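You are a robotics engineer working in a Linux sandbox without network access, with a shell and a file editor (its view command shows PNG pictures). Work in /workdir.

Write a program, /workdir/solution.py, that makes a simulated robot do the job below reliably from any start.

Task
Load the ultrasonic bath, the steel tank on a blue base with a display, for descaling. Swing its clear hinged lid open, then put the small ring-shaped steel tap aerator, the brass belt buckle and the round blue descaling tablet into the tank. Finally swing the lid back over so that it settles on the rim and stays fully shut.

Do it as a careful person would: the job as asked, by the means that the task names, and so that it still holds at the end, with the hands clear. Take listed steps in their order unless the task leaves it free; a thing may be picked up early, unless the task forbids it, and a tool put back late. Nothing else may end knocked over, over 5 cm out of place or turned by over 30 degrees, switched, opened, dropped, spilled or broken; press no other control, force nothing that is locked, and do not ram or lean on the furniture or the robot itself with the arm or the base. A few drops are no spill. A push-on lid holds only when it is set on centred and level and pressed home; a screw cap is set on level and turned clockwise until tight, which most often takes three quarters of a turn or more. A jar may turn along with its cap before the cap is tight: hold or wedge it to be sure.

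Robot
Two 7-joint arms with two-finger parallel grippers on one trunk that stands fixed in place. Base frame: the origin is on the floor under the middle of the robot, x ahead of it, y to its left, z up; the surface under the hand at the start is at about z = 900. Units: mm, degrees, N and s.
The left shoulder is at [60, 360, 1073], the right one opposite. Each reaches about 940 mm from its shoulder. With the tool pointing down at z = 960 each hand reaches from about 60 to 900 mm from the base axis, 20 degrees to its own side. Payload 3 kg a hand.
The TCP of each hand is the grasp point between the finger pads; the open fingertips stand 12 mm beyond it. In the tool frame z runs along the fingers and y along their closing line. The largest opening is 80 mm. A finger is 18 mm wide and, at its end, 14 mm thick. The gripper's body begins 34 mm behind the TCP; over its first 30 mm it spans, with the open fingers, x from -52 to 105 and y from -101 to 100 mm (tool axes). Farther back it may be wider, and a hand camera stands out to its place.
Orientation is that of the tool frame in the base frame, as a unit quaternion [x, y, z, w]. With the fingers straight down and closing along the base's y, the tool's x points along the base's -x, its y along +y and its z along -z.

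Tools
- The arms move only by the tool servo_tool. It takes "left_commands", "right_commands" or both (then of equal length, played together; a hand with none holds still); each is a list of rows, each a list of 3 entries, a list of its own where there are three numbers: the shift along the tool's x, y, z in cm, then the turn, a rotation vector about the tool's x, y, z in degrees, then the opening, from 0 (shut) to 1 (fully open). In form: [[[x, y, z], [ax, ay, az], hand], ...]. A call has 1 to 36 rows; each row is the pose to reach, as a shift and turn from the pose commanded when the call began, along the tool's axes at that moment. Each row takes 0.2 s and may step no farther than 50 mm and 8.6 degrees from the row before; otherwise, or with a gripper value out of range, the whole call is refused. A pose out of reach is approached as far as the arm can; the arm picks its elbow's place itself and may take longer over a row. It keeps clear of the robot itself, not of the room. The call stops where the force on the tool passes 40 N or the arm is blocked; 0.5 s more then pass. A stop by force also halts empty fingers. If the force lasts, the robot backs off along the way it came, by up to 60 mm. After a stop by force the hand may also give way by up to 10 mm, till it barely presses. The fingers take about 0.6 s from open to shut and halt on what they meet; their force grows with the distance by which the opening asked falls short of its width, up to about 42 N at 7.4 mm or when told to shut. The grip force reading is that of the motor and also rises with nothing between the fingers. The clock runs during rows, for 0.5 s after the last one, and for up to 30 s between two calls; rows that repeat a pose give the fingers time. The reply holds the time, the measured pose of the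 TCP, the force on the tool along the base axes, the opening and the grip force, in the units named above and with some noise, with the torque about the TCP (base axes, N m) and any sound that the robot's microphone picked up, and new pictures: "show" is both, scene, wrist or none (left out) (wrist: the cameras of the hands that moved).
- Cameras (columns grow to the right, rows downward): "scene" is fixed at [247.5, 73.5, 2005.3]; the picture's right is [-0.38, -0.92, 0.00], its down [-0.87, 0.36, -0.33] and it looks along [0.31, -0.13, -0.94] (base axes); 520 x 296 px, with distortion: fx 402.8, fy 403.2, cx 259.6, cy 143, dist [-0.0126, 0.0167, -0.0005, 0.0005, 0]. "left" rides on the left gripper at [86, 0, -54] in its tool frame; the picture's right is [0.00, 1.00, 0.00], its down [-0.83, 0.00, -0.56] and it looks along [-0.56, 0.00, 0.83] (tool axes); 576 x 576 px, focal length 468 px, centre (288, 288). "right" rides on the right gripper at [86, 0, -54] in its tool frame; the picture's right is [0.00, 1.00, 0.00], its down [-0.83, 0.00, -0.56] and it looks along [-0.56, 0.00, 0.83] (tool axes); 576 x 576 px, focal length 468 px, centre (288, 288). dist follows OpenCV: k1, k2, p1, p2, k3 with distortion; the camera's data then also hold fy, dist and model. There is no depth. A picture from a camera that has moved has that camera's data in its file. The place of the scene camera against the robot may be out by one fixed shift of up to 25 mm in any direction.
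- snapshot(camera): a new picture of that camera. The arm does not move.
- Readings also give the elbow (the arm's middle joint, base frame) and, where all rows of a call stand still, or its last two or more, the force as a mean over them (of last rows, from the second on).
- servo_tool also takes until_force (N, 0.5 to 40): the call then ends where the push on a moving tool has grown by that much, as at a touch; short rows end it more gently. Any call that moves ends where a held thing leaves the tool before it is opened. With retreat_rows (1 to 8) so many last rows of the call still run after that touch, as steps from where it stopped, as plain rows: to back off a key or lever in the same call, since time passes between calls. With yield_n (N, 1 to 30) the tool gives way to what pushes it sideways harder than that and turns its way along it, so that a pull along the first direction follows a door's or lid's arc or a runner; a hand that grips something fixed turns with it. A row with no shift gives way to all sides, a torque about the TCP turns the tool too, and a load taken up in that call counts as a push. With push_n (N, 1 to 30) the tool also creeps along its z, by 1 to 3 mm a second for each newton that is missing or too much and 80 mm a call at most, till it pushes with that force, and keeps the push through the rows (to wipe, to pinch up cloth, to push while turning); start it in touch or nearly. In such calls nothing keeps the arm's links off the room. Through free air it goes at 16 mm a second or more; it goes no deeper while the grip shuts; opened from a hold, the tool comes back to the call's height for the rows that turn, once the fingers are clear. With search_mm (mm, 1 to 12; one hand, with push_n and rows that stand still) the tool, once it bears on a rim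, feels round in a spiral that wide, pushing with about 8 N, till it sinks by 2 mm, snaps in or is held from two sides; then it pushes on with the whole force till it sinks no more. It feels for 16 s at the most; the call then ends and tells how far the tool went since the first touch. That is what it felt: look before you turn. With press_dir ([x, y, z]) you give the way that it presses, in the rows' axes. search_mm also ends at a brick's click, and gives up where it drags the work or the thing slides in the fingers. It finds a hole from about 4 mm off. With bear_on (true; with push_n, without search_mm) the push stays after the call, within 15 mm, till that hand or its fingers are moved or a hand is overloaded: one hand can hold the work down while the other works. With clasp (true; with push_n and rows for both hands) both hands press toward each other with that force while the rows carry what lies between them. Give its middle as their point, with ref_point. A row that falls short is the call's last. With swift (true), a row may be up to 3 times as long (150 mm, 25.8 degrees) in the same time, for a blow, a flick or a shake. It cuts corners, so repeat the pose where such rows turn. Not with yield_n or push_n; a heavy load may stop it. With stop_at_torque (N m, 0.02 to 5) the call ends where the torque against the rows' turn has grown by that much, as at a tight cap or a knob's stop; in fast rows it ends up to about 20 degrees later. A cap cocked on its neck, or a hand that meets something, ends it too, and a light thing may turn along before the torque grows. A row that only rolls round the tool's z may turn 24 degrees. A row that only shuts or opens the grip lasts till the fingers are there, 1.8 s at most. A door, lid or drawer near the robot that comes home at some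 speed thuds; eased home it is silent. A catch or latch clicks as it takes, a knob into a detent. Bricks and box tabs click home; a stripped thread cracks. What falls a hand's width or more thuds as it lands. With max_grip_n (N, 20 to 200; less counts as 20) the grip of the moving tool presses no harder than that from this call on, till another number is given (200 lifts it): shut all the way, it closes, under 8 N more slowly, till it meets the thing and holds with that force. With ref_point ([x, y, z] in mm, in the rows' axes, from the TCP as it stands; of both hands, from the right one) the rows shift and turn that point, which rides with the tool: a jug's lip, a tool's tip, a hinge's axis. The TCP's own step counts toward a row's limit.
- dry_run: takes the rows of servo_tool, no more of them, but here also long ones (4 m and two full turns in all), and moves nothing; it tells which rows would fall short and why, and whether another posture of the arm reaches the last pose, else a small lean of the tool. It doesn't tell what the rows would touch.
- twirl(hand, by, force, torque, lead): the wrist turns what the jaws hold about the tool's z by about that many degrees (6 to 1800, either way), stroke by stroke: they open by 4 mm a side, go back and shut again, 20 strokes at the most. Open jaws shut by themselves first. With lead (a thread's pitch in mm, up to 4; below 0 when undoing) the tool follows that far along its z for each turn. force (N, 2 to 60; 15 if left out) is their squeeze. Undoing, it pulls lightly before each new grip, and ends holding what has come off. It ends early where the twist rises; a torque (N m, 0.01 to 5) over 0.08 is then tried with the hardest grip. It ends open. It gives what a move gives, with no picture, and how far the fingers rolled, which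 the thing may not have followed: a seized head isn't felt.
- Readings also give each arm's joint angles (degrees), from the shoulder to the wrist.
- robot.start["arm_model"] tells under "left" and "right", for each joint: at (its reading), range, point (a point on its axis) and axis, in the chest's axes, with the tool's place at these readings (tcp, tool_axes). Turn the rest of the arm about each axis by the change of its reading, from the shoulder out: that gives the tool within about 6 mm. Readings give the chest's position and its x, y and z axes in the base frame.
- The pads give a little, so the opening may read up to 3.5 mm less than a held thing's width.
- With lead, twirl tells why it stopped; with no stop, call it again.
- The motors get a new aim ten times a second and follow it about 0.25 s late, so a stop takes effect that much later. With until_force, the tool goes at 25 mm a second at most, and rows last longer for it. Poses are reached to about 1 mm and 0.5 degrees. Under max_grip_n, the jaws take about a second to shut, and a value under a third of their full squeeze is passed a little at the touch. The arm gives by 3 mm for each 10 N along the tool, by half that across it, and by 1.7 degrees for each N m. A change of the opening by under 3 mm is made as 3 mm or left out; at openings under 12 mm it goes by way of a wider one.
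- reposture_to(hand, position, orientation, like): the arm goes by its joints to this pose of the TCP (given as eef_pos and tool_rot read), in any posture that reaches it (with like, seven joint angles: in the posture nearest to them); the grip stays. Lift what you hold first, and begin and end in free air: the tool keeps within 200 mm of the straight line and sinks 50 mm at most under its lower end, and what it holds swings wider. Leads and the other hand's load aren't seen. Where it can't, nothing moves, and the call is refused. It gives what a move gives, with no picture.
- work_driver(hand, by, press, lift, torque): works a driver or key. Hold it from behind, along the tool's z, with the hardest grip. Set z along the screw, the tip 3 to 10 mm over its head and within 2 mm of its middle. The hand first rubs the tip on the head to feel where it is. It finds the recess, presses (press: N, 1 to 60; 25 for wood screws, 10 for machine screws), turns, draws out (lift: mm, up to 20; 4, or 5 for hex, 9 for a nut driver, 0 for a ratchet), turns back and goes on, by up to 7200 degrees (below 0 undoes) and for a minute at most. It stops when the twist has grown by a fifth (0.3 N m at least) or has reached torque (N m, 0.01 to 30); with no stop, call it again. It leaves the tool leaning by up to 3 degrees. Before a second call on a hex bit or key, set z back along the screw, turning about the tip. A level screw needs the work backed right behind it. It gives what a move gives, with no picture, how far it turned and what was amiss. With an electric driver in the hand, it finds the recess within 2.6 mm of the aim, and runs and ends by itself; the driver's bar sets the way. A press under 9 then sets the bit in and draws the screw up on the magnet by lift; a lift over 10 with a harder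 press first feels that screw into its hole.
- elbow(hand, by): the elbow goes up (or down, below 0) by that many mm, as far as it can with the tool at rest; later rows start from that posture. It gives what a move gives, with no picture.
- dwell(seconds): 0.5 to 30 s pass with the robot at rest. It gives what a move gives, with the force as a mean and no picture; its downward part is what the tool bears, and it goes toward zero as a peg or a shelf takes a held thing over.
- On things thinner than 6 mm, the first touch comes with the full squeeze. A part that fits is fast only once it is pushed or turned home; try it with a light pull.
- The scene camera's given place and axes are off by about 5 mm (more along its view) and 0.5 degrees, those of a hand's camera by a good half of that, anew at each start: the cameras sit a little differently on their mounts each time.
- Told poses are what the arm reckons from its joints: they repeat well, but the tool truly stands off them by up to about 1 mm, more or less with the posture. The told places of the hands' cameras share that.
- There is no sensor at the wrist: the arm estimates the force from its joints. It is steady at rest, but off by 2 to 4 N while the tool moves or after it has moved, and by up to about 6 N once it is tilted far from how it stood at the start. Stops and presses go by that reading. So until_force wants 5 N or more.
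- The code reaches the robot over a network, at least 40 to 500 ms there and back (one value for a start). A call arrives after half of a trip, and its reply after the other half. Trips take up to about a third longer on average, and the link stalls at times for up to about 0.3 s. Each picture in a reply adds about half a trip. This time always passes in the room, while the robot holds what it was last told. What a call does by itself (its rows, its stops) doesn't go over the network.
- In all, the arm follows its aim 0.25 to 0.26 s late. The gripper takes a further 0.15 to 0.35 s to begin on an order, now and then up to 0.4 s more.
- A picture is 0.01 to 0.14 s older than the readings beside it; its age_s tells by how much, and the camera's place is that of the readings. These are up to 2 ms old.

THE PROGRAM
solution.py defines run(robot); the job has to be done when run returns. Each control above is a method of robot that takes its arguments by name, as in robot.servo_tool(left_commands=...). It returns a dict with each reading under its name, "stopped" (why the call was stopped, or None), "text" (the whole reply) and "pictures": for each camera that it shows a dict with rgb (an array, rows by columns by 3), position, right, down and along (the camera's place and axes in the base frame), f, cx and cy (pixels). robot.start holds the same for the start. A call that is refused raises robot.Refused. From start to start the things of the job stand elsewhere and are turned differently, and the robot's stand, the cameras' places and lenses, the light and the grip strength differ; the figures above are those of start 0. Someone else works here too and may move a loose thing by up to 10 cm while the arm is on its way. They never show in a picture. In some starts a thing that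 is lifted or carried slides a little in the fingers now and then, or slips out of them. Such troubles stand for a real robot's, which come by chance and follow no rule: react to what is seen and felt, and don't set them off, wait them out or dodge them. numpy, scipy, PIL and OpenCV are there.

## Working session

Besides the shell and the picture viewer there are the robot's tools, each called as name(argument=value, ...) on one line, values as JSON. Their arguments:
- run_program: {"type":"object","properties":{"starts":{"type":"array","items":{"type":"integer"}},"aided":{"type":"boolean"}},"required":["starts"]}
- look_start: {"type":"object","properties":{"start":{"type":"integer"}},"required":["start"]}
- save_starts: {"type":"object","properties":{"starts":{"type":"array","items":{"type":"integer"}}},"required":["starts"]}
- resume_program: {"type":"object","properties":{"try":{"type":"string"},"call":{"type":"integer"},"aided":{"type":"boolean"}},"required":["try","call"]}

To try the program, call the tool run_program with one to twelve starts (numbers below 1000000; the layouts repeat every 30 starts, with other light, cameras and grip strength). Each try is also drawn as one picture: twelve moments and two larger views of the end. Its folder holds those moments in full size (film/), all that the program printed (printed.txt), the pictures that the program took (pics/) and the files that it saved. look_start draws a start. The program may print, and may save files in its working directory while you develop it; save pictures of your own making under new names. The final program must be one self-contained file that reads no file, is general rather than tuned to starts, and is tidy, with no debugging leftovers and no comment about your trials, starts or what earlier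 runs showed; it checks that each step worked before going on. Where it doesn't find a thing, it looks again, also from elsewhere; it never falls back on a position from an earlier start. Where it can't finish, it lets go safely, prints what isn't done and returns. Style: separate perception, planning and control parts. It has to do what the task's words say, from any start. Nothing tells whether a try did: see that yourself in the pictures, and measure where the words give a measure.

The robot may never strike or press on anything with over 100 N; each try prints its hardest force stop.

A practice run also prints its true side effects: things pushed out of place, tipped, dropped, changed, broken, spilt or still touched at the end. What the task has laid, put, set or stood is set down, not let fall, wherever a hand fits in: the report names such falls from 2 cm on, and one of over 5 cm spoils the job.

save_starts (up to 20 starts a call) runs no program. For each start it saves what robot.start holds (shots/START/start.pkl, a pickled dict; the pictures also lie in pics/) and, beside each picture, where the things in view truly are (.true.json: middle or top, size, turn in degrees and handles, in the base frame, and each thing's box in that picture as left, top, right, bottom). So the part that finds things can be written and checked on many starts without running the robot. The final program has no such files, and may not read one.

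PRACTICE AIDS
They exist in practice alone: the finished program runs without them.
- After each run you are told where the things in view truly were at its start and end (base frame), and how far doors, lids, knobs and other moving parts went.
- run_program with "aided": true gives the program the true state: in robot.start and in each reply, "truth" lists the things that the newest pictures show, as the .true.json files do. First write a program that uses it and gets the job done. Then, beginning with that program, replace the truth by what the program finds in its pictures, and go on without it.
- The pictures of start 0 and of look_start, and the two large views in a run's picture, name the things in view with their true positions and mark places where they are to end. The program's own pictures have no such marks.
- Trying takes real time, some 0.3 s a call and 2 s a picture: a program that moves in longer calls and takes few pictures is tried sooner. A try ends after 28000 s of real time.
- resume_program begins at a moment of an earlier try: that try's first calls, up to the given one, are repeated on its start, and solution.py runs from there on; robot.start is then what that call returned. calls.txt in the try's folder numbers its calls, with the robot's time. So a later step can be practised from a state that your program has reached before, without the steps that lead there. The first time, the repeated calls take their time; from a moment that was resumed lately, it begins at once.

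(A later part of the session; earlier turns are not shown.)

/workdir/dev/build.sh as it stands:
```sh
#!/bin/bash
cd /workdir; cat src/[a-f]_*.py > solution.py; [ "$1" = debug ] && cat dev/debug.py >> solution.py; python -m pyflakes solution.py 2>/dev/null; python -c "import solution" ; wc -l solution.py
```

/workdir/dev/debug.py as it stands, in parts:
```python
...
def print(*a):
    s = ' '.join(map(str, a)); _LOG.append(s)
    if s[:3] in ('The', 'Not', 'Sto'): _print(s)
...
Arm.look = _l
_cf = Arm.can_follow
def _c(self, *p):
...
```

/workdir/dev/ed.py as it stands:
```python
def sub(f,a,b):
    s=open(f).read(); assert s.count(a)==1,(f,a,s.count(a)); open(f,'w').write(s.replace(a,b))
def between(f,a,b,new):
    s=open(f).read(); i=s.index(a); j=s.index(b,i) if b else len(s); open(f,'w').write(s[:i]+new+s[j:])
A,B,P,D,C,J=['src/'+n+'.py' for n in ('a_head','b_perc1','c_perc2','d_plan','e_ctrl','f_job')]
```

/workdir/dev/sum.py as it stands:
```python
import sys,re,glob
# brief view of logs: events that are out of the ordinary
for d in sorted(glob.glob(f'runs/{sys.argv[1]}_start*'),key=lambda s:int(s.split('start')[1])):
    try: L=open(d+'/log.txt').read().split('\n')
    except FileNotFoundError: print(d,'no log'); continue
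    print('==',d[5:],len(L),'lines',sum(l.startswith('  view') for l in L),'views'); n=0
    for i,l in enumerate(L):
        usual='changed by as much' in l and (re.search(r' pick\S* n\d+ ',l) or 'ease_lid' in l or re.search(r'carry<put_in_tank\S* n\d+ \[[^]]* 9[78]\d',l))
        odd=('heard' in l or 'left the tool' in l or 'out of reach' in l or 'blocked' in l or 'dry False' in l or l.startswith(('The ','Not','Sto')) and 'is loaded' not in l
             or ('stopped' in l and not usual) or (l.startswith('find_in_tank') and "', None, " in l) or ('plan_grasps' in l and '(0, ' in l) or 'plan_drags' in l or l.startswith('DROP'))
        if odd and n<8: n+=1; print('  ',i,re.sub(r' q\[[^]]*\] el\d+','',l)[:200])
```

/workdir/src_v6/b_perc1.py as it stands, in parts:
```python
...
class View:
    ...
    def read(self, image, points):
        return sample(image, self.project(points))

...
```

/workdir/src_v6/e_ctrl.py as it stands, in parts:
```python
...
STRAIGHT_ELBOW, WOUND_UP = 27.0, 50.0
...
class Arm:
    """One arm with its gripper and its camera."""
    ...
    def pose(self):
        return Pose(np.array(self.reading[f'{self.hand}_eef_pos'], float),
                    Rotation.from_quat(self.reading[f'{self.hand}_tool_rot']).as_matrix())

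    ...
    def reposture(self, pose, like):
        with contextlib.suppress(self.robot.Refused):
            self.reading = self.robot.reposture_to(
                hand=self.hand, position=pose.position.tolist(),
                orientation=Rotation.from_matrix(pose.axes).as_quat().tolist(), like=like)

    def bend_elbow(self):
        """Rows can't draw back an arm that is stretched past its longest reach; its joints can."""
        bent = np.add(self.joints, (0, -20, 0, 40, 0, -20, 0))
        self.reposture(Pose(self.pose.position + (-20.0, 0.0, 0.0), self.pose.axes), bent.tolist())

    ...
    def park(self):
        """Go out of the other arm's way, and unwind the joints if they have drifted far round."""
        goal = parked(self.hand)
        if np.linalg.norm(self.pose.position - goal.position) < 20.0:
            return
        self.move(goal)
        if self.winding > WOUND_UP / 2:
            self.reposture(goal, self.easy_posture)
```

```bash
cd /workdir && sed -n 1,40p runs/042_start29/calls.txt | tr '\n' ';'; echo; sed -n 1,28p runs/042_start29/log.txt | cut -c1-200; python - <<'EOF'
import glob,re,collections
# how often the first joint nears its end, over all logged runs
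n=0;bad=[]
for f in glob.glob('/workdir/runs/0[2-4]*/log.txt'):
    L=open(f).read().split('\n'); n+=1
    q=[abs(int(m.group(1))) for l in L for m in [re.search(r' q\[\s*(-?\d+)',l)] if m]
    if q and max(q)>120: bad.append((f.split('/')[3],max(q),sum('at its end' in l for l in L)))
print(n,sorted(bad))
EOF
```

```text
1 2.5 s servo_tool;2 4.4 s servo_tool;3 4.6 s snapshot;4 7.9 s servo_tool;5 10.4 s servo_tool;6 10.6 s snapshot;7 13.9 s servo_tool;8 14.2 s snapshot;9 14.8 s snapshot;10 19.4 s servo_tool;11 19.6 s snapshot;12 21.8 s servo_tool;13 23.9 s servo_tool;14 26.2 s servo_tool;15 33.7 s servo_tool;16 36.2 s servo_tool;17 38.0 s servo_tool;18 38.2 s snapshot;19 41.0 s servo_tool;20 44.0 s servo_tool;21 50.4 s reposture_to;22 52.6 s servo_tool;23 52.9 s snapshot;24 55.2 s servo_tool;25 57.6 s servo_tool;26 57.9 s snapshot;27 60.3 s servo_tool;28 61.2 s reposture_to;29 64.2 s servo_tool;30 64.4 s snapshot;31 69.2 s servo_tool;32 70.2 s reposture_to;33 72.1 s servo_tool;34 72.3 s snapshot;35 74.0 s dry_run;36 75.4 s dry_run;37 78.9 s servo_tool;38 85.4 s servo_tool;39 85.7 s snapshot;40 89.2 s servo_tool;
  t2 l park<take<look_round<locate_bath n8 [ 389.5  400.  1249.8] [ 0. -0. -0.] F[1.2, -1.0, 0.1] w79.9 q[  7 -40  -9 129  -6  91   0] el1366 
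  t4 r look_from<look_round<locate_bath n6 [ 430.4 -199.9 1329.9] [  0. -12.   0.] F[0.8, -0.4, -1.2] w79.9 q[ 28 -16  -6  95   3 112  24] el1399 
  view 0
find_bath (0.8s): (None, [826.0, 80.0, 1046.0])
  t8 r park<take<look_round<locate_bath n7 [ 389.4 -400.1 1249.6] [-0.  0.  0.] F[-0.1, 0.9, 0.7] w79.9 q[ 20 -43 -18 129 -12  92   7] el1359 
  t10 l look_from<look_round<locate_bath n8 [ 430.   169.9 1329.3] [ -0. -12.   0.] F[0.0, -1.3, 0.2] w79.9 q[ 14 -14   8  93   7 111  24] el1399 
  view 1
find_bath (0.8s): (array([751.2,  81.3,   0.1]), [826.0, 80.0, 1046.0])
  t14 l look_from<bath_views<locate_bath n8 [ 586.4   80.8 1135.6] [ 0. -0.  0.] F[0.1, -0.6, 0.5] w79.9 q[ 16   6  12 101  -1  73  29] el1378 
  view 2
find_bath (0.2s): (array([750.1,  81.1,  -0.1]), [826.0, 80.0, 1046.0])
  view 3
find_bath (0.1s): (array([750.1,  81.1,   0. ]), [826.0, 80.0, 1046.0])
measure_lid (0.1s): (0.0, -0.0)
  t19 l face_tab<swing_lid n11 [ 578.9   81.7 1080.3] [ 0. 65. -0.] F[2.4, 0.0, -0.6] w79.9 q[-60 -47  85 144 -14 -17  64] el1292 
  view 4
measure_lid (0.3s): (0.25, -0.0)
  t22 l move_tab<swing_lid n4 [ 633.1   80.2 1055.7] [-0. 65.  0.] F[2.4, 0.3, 0.7] w79.9 q[-75 -48  96 136 -14 -19  64] el1278 
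  t24 l move_tab<swing_lid n7 [ 659.7   81.3 1043.8] [-0. 65.  0.] F[1.7, 0.9, 0.1] w79.9 q[-82 -49 100 131 -14 -20  65] el1268 
  t26 l set_fingers<grip<move_tab<swing_lid n3 [ 659.7   81.1 1043.8] [-0. 65.  0.] F[2.1, -0.2, 0.8] w59.9 q[-82 -49 100 131 -14 -20  65] el1268 
  t34 l move_tab<swing_lid n34 [ 855.4   81.3 1210. ] [-0. 50. -0.] F[-0.1, -0.1, 3.5] w60.1 q[-132  -38  141   71    8   29   20] el1282 
  t36 l set_fingers<move_tab<swing_lid n3 [ 855.7   81.3 1209.9] [-0. 51. -0.] F[0.7, 0.8, -0.7] w79.9 q[-132  -38  141   71    8   29   20] el1282 
  t38 l face_tab<swing_lid n5 [ 784.7   82.4 1265. ] [ 0. 51. -0.] F[1.9, -0.8, 0.3] w79.9 q[-117  -24  130   86    0   29   25] el1339 
  view 5
measure_lid (0.2s): (102.75, 101.6)
  t41 l swing_lid n9 [ 585.2   80.5 1136.2] [-0.  0. -0.] F[-0.1, -0.9, -0.9] w79.9 q[-109   -8  134  101    6   73   24] el1377 
  t44 l park<take<look_round<survey n11 [ 390.2  400.7 1250.1] [-0.  0. -0.] F[0.7, -0.3, -0.6] w79.9 q[-130   53  147  127  -26  100   24] el1319 
  t53 r look_from<look_round<survey n7 [ 430.  -199.8 1330.3] [ -0. -12.   0.] F[1.2, -0.4, -1.4] w79.9 q[ 26 -16  -4  95   4 111  23] el1399 
71 [('020_start102', 124, 0), ('020_start90', 132, 0), ('020_start95', 144, 0), ('020_start96', 124, 0), ('021_start64', 136, 0), ('021_start68', 125, 0), ('021_start69', 123, 0), ('021_start73', 135, 0), ('021_start75', 122, 0), ('021_start76', 134, 0), ('021_start77', 164, 10), ('022_start68', 123, 0), ('022_start78', 126, 0), ('022_start90', 133, 0), ('023_start39', 124, 0), ('023_start40', 124, 0), ('024_start34', 126, 0), ('024_start41', 124, 0), ('024_start49', 132, 0), ('025_start100', 123, 0), ('025_start102', 131, 0), ('025_start104', 133, 0), ('025_start91', 133, 0), ('025_start92', 132, 0), ('025_start93', 133, 0),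 ('025_start94', 126, 0), ('025_start96', 124, 0), ('026_start124', 126, 0), ('026_start136', 133, 0), ('028_start20', 126, 0), ('032_start50', 137, 0), ('032_start51', 147, 0), ('032_start53', 131, 0), ('032_start54', 125, 0), ('034_start51', 147, 0), ('034_start84', 126, 0), ('035_start81', 124, 0), ('036_start180', 147, 0), ('036_start181', 133, 0), ('036_start182', 133, 0), ('036_start183', 133, 0), ('036_start186', 124, 0), ('036_start188', 143, 0), ('036_start189', 125, 0), ('036_start190', 125, 0), ('036_start191', 134, 0), ('036_start193', 124, 0), ('037_start181', 133, 0), ('037_start183', 147, 0), ('037_start192', 131, 0), ('037_start194', 155, 0), ('037_start197', 121, 0), ('042_start20', 126, 0), ('042_start28', 122, 0), ('042_start29', 164, 1), ('042_start58', 145, 0), ('042_start59', 142, 0)]
```

```bash
cd /workdir && python - <<'EOF'
import sys; sys.path.insert(0,'dev')
from ed import *
sub(C,"""        if self.winding > WOUND_UP / 2:
            self.reposture(goal, self.easy_posture)""","""        if self.winding > WOUND_UP / 2:
            self.reposture(goal, self.easy_posture)
        if self.winding > WOUND_UP / 2:
            self.raise_elbow()""")
sub(C,"""    def bend_elbow(self):""","""    def raise_elbow(self):
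        with contextlib.suppress(self.robot.Refused):
            self.reading = self.robot.elbow(hand=self.hand, by=120.0)

    def bend_elbow(self):""")
s=open('dev/debug.py').read()
s=s.replace("_cf = Arm.can_follow","""def _post(name):
    f = getattr(Arm, name)
    def g(self, *a):
        f(self, *a); r = self.reading
        print(f"  POST {name} t{r['time_s']:.0f} {self.hand[0]} {self.pose.position} Q{np.round(self.joints).astype(int)} easy{self.easy_posture[0]} el{r[self.hand+'_elbow'][2]:.0f}")
    setattr(Arm, name, g)
_post('reposture'); _post('raise_elbow')
_cf = Arm.can_follow""",1)
open('dev/debug.py','w').write(s)
EOF
dev/build.sh debug
```

```text
1396 solution.py
```

run_program(starts=[29,194,77,51], aided=true)

```text
start 29: the program ran to its end; ended at 334 s after 142 calls; force stops 0; side effects: none; picture: runs/043_start29/film.png
truly, at the start (base frame, mm): ultrasonic bath lid middle [745.0, 80.0, 1041.0], turned to -0.0 degrees (shut 0.0, open 105.0); tap aerator middle [386.0, 275.0, 908.0], turned -50.0 degrees; ultrasonic bath top [750.0, 80.0, 954.0], turned -90.0 degrees; brass belt buckle middle [585.0, 107.0, 904.0], turned 32.0 degrees; descaling tablet middle [300.0, -194.0, 908.0], turned -48.0 degrees
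truly, at the end (base frame, mm): ultrasonic bath lid middle [743.0, 81.0, 1041.0], turned to -0.0 degrees (shut 0.0, open 105.0); brass belt buckle middle [733.0, 35.0, 958.0], turned 90.0 degrees; descaling tablet middle [755.0, 122.0, 962.0], turned -49.0 degrees; wind-up torch crank middle [568.0, -558.0, 966.0], turned to 0.0 degrees (shut 0.0, open 360.0); sponge middle [550.0, 350.0, 916.0]; battery tester button middle [576.0, -334.0, 927.0], slid to -0.0 (shut 0.0, open 3.0); wind-up torch switch switch middle [609.0, -501.0, 941.0], turned to -0.0 degrees (shut 0.0, open 20.0); battery tester middle [610.0, -360.0, 919.0], turned -90.0 degrees; wind-up torch middle [601.0, -535.0, 920.0], turned -104.0 degrees; battery charger refresh button middle [575.0, -200.0, 925.0], slid to -0.0 (shut 0.0, open 3.0); yellow duster middle [387.0, 119.0, 901.0], its own corners [[256.0, 235.0, 901.0], [268.0, -4.0, 901.0], [510.0, 6.0, 901.0], [498.0, 245.0, 901.0]], 100% lying open
truly, parts that move: ultrasonic bath lid turns from 0 (shut) to 105 (open) degrees: -0 at the start, -0 to 102.1 on the way, -0 at the end; battery charger refresh button slides from 0 (shut) to 3 (open) mm: -0 at the start, -0 to -0 on the way, -0 at the end; battery tester button slides from 0 (shut) to 3 (open) mm: -0 at the start, -0 to -0 on the way, -0 at the end; wind-up torch crank turns from 0 (shut) to 360 (open) degrees: 0 at the start, 0 to 0 on the way, 0 at the end; wind-up torch switch switch turns from 0 (shut) to 20 (open) degrees: -0 at the start, -0 to -0 on the way, -0 at the end; ultrasonic bath time button slides from 0 (shut) to 3 (open) mm: -0 at the start, -0 to -0 on the way, -0 at the end; ultrasonic bath start button slides from 0 (shut) to 3 (open) mm: -0 at the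 start, -0 to -0 on the way, -0 at the end; left top drawer slides from 0 (shut) to 380 (open) mm: 0 at the start, 0 to 0 on the way, 0 at the end
The bath is loaded and its lid is shut.

start 194: the program ran to its end; ended at 284 s after 115 calls; force stops 0; side effects: none; picture: runs/043_start194/film.png
truly, at the start (base frame, mm): ultrasonic bath lid middle [745.0, 30.0, 1041.0], turned to -0.0 degrees (shut 0.0, open 105.0); tap aerator middle [617.0, 214.0, 908.0], turned -38.0 degrees; ultrasonic bath top [750.0, 30.0, 954.0], turned -90.0 degrees; brass belt buckle middle [578.0, 63.0, 904.0], turned -86.0 degrees; descaling tablet middle [463.0, -104.0, 908.0], turned 117.0 degrees
truly, at the end (base frame, mm): ultrasonic bath lid middle [741.0, 27.0, 1041.0], turned to -0.0 degrees (shut 0.0, open 105.0); ultrasonic bath top [746.0, 28.0, 954.0], turned -90.0 degrees; brass belt buckle middle [730.0, -21.0, 958.0], turned -90.0 degrees; descaling tablet middle [749.0, 62.0, 962.0], turned 44.0 degrees; nail brush middle [510.0, 510.0, 917.0], turned -75.0 degrees; battery tester button middle [576.0, -384.0, 927.0], slid to -0.0 (shut 0.0, open 3.0); sponge middle [550.0, 300.0, 916.0]; wind-up torch crank middle [568.0, -608.0, 966.0], turned to 0.0 degrees (shut 0.0, open 360.0); battery tester middle [610.0, -410.0, 919.0], turned -90.0 degrees; battery charger refresh button middle [575.0, -250.0, 925.0], slid to -0.0 (shut 0.0, open 3.0); wind-up torch switch switch middle [609.0, -551.0, 941.0], turned to -0.0 degrees (shut 0.0, open 20.0); wind-up torch middle [601.0, -585.0, 920.0], turned -104.0 degrees; battery charger middle [630.0, -250.0, 918.0], turned -90.0 degrees
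truly, parts that move: ultrasonic bath lid turns from 0 (shut) to 105 (open) degrees: -0 at the start, -0 to 101.8 on the way, -0 at the end; battery charger refresh button slides from 0 (shut) to 3 (open) mm: -0 at the start, -0 to -0 on the way, -0 at the end; battery tester button slides from 0 (shut) to 3 (open) mm: -0 at the start, -0 to -0 on the way, -0 at the end; ultrasonic bath time button slides from 0 (shut) to 3 (open) mm: -0 at the start, -0 to -0 on the way, -0 at the end; ultrasonic bath start button slides from 0 (shut) to 3 (open) mm: -0 at the start, -0 to -0 on the way, -0 at the end; left top drawer slides from 0 (shut) to 380 (open) mm: 0 at the start, 0 to 0 on the way, 0 at the end; crank washer crank turns from 0 (shut) to 360 (open) degrees: 0 at the start, 0 to 0 on the way, 0 at the end; wind-up torch crank turns from 0 (shut) to 360 (open) degrees: 0 at the start, 0 to 0 on the way, 0 at the end
The bath is loaded and its lid is shut.

start 77: the program ran to its end; ended at 256 s after 117 calls; force stops 0; side effects: none; picture: runs/043_start77/film.png
truly, at the start (base frame, mm): ultrasonic bath lid middle [745.0, 30.0, 1041.0], turned to -0.0 degrees (shut 0.0, open 105.0); tap aerator middle [412.0, 220.0, 908.0], turned 38.0 degrees; ultrasonic bath top [750.0, 30.0, 954.0], turned -90.0 degrees; brass belt buckle middle [575.0, 177.0, 904.0], turned 81.0 degrees; descaling tablet middle [393.0, -181.0, 908.0], turned -154.0 degrees; battery charger refresh button middle [575.0, -250.0, 925.0], slid to -0.0 (shut 0.0, open 3.0)
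truly, at the end (base frame, mm): ultrasonic bath lid middle [743.0, 29.0, 1041.0], turned to -0.0 degrees (shut 0.0, open 105.0); ultrasonic bath top [748.0, 29.0, 954.0], turned -91.0 degrees; brass belt buckle middle [728.0, -19.0, 958.0], turned 89.0 degrees; descaling tablet middle [753.0, 61.0, 962.0], turned -154.0 degrees; nail brush middle [510.0, 510.0, 917.0], turned -75.0 degrees; battery tester button middle [576.0, -384.0, 927.0], slid to -0.0 (shut 0.0, open 3.0); sponge middle [550.0, 300.0, 916.0]; wind-up torch crank middle [567.0, -608.0, 966.0], turned to 0.0 degrees (shut 0.0, open 360.0); battery tester middle [610.0, -410.0, 919.0], turned -90.0 degrees; battery charger refresh button middle [575.0, -250.0, 925.0], slid to -0.0 (shut 0.0, open 3.0); wind-up torch switch switch middle [609.0, -551.0, 941.0], turned to -0.0 degrees (shut 0.0, open 20.0); wind-up torch middle [601.0, -585.0, 920.0], turned -104.0 degrees; battery charger middle [630.0, -250.0, 918.0], turned -90.0 degrees
truly, parts that move: ultrasonic bath lid turns from 0 (shut) to 105 (open) degrees: -0 at the start, -0 to 101.6 on the way, -0 at the end; battery charger refresh button slides from 0 (shut) to 3 (open) mm: -0 at the start, -0 to -0 on the way, -0 at the end; battery tester button slides from 0 (shut) to 3 (open) mm: -0 at the start, -0 to -0 on the way, -0 at the end; ultrasonic bath start button slides from 0 (shut) to 3 (open) mm: -0 at the start, -0 to -0 on the way, -0 at the end; ultrasonic bath time button slides from 0 (shut) to 3 (open) mm: -0 at the start, -0 to -0 on the way, -0 at the end; left top drawer slides from 0 (shut) to 380 (open) mm: 0 at the start, 0 to 0 on the way, 0 at the end; crank washer crank turns from 0 (shut) to 360 (open) degrees: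 0 at the start, 0 to 0 on the way, 0 at the end; middle top drawer slides from 0 (shut) to 380 (open) mm: 0 at the start, 0 to 0 on the way, 0 at the end
The bath is loaded and its lid is shut.

start 51: the program ran to its end; ended at 249 s after 113 calls; force stops 0; side effects: none; picture: runs/043_start51/film.png
truly, at the start (base frame, mm): ultrasonic bath lid middle [695.0, -20.0, 1041.0], turned to -0.0 degrees (shut 0.0, open 105.0); tap aerator middle [544.0, 133.0, 908.0], turned 10.0 degrees; ultrasonic bath top [700.0, -20.0, 954.0], turned -90.0 degrees; brass belt buckle middle [655.0, 141.0, 904.0], turned 13.0 degrees; descaling tablet middle [305.0, -287.0, 908.0], turned 105.0 degrees
truly, at the end (base frame, mm): ultrasonic bath lid middle [691.0, -20.0, 1041.0], turned to -0.0 degrees (shut 0.0, open 105.0); tap aerator middle [671.0, 35.0, 962.0], turned 23.0 degrees; ultrasonic bath top [696.0, -20.0, 954.0], turned -90.0 degrees; brass belt buckle middle [680.0, -68.0, 958.0], turned 90.0 degrees; descaling tablet middle [701.0, 19.0, 962.0], turned 100.0 degrees; battery tester button middle [526.0, -434.0, 927.0], slid to -0.0 (shut 0.0, open 3.0); battery charger refresh button middle [525.0, -300.0, 925.0], slid to -0.0 (shut 0.0, open 3.0); sponge middle [500.0, 250.0, 916.0]; battery tester middle [560.0, -460.0, 919.0], turned -90.0 degrees; battery charger middle [580.0, -300.0, 918.0], turned -90.0 degrees; wind-up torch crank middle [518.0, -658.0, 966.0], turned to 0.0 degrees (shut 0.0, open 360.0); wind-up torch switch switch middle [559.0, -601.0, 941.0], turned to -0.0 degrees (shut 0.0, open 20.0); wind-up torch middle [551.0, -635.0, 920.0], turned -104.0 degrees
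truly, parts that move: ultrasonic bath lid turns from 0 (shut) to 105 (open) degrees: -0 at the start, -0 to 101.9 on the way, -0 at the end; battery charger refresh button slides from 0 (shut) to 3 (open) mm: -0 at the start, -0 to -0 on the way, -0 at the end; ultrasonic bath start button slides from 0 (shut) to 3 (open) mm: -0 at the start, -0 to -0 on the way, -0 at the end; ultrasonic bath time button slides from 0 (shut) to 3 (open) mm: -0 at the start, -0 to -0 on the way, -0 at the end; tea towel holder bottom arm turns from 0 (shut) to 80 (open) degrees: 8 at the start, 8 to 8 on the way, 8 at the end; crank washer crank turns from 0 (shut) to 360 (open) degrees: 0 at the start, 0 to 0 on the way, 0 at the end; tea towel holder second arm turns from 0 (shut) to 80 (open) degrees: 13 at the start, 13 to 13 on the way, 13 at the end; tea towel holder third arm turns from 0 (shut) to 80 (open) degrees: 18 at the start, 18 to 18 on the way, 18 at the end
The bath is loaded and its lid is shut.
```

```bash
cd /workdir && python dev/sum.py 043 | cut -c1-170; for d in runs/043_*; do echo $d; grep -B1 POST $d/log.txt | sed -E 's/ F\[[^]]*\]//' | cut -c1-150 | grep -v '^--'; done
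```

```text
== 043_start29 191 lines 29 views
   75 plan_drags (0.3s): (64, (array([-9.6, 54.2,  0. ]), array([ 0., -0.,  0.])))
   91 plan_drags (0.3s): (91, (array([-9.6, 54.2,  0. ]), array([ 0., -0.,  0.])))
== 043_start51 153 lines 24 views
== 043_start77 157 lines 24 views
== 043_start194 155 lines 24 views
runs/043_start194
  t43 l park<take<look_round<survey n12 [ 391.2  400.4 1250.6] [-0. -0. -0.] w79.8 q[ 61 -59 -37 126 -32 105  31] el1294 
  POST reposture t44 l [ 390.2  400.3 1249.2] Q[ 50 -53 -33 127 -26 100  24] easy17.6 el1319
  POST raise_elbow t46 l [ 389.7  399.9 1250. ] Q[ 11 -41 -12 129  -8  92   2] easy17.6 el1365
  t276 l park<stand_clear n12 [ 389.7  399.9 1250.4] [-0. -0.  0.] w79.8 q[-102   70  141  124  -40  114   42] el1242 
  POST reposture t282 l [ 389.5  399.8 1250.2] Q[ 50 -53 -33 127 -26 100  24] easy17.6 el1319
  POST raise_elbow t284 l [ 389.8  399.7 1250.1] Q[ 10 -41 -11 129  -7  92   2] easy17.6 el1365
runs/043_start29
  t43 l park<take<look_round<survey n11 [ 391.   400.1 1250.7] [-0. -0. -0.] w79.9 q[-130   52  147  127  -26  100   23] el1322 
  POST reposture t50 l [ 389.8  399.7 1249.9] Q[ 57 -57 -36 126 -30 103  29] easy12.9 el1303
  POST raise_elbow t52 l [ 389.8  399.7 1249.6] Q[  4 -40  -7 129  -4  91  -2] easy12.9 el1368
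  t325 l park<stand_clear n11 [ 388.8  398.4 1250.5] [0. 0. 0.] w79.9 q[ 128   48 -152  128   20   96  -30] el1338 
  POST reposture t331 l [ 390.2  399.5 1250.3] Q[ 57 -56 -36 126 -30 103  28] easy12.9 el1304
  POST raise_elbow t334 l [ 389.8  399.6 1250.1] Q[  3 -40  -7 129  -4  91  -2] easy12.9 el1368
runs/043_start51
  t35 r park<take<look_round<survey n12 [ 389.8 -400.6 1249.9] [-0. -0.  0.] w79.8 q[-125   55  145  126  -29  102   27] el1308 
  POST reposture t42 r [ 390.1 -399.8 1250.1] Q[ 50 -53 -33 127 -26 100  24] easy8.2 el1319
  POST raise_elbow t43 r [ 390.4 -399.4 1249.8] Q[ 10 -41 -11 129  -8  91   2] easy8.2 el1365
  t242 r park<stand_clear n12 [ 388.5 -400.2 1250.1] [-0. -0.  0.] w79.8 q[ 126   48 -152  128   21   96  -31] el1337 
  POST reposture t247 r [ 389.9 -400.  1250. ] Q[ 50 -53 -33 127 -26 100  24] easy8.2 el1319
  POST raise_elbow t249 r [ 389.5 -399.8 1249.6] Q[ 10 -41 -11 129  -8  92   1] easy8.2 el1365
runs/043_start77
  t39 l park<take<look_round<survey n12 [ 389.6  399.8 1251.5] [ 0. -0.  0.] w80.0 q[ 59 -57 -36 126 -31 104  30] el1300 
  POST reposture t42 l [ 389.7  400.2 1250.3] Q[-26 -41  12 129   8  92 -16] easy14.4 el1364
  POST raise_elbow t43 l [ 389.6  400.  1250.4] Q[-26 -41  12 129   8  92 -16] easy14.4 el1364
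  t158 l park<take<look_at<spot_near n14 [ 389.4  400.6 1249.7] [ 0. -0.  0.] w80.0 q[-12 -40   3 129   2  91  -9] el1368 
  POST reposture t160 l [ 389.7  399.9 1250.2] Q[-26 -41  12 129   8  92 -16] easy14.4 el1364
  POST raise_elbow t161 l [ 389.6  399.9 1250.3] Q[-25 -41  12 129   8  92 -16] easy14.4 el1364
  t249 l park<stand_clear n12 [ 390.1  400.2 1250.5] [0. 0. 0.] w80.0 q[-103   69  141  124  -40  114   42] el1245 
  POST reposture t255 l [ 390.   400.  1250.2] Q[-26 -41  12 129   8  92 -16] easy14.4 el1364
  POST raise_elbow t256 l [ 390.   400.  1250.3] Q[-26 -41  12 129   8  92 -16] easy14.4 el1364
```

```bash
cd /workdir && dev/build.sh && rm -rf src_v6 && cp -r src src_v6 && cp solution.py final_v3.py && awk 'length>120' solution.py | wc -l; grep -nE "truth|open\(|pickle|start ?[0-9]|debug|TODO" solution.py; python - <<'EOF'
import ast,re
s=open('/workdir/solution.py').read(); t=ast.parse(s)
names=[n.name for n in ast.walk(t) if isinstance(n,(ast.FunctionDef,ast.ClassDef))]+[x.id for n in t.body if isinstance(n,ast.Assign) for tg in n.targets for x in ast.walk(tg) if isinstance(x,ast.Name)]
print('used once only:',[n for n in names if len(re.findall(r'\b'+n+r'\b',s))<2])
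import random; random.seed()
L=list(range(30)); random.shuffle(L)
S=[30*random.randrange(10,30000)+k for k in L]; print(S[:10],S[10:20],S[20:],sep='\n')
EOF
```

```text
1327 solution.py
0
512:def lies_in_the_open(view, sighting):
527:    return sorted((s for s in found if lies_in_the_open(view, s)), key=lambda s: -s.score)
used once only: []
[660527, 610837, 304082, 110953, 448023, 11901, 711258, 421450, 636405, 740566]
[610465, 891764, 470794, 638105, 359198, 345712, 570478, 237249, 452850, 506286]
[111749, 306236, 122154, 333027, 849110, 736583, 34511, 392412, 236569, 261511]
```

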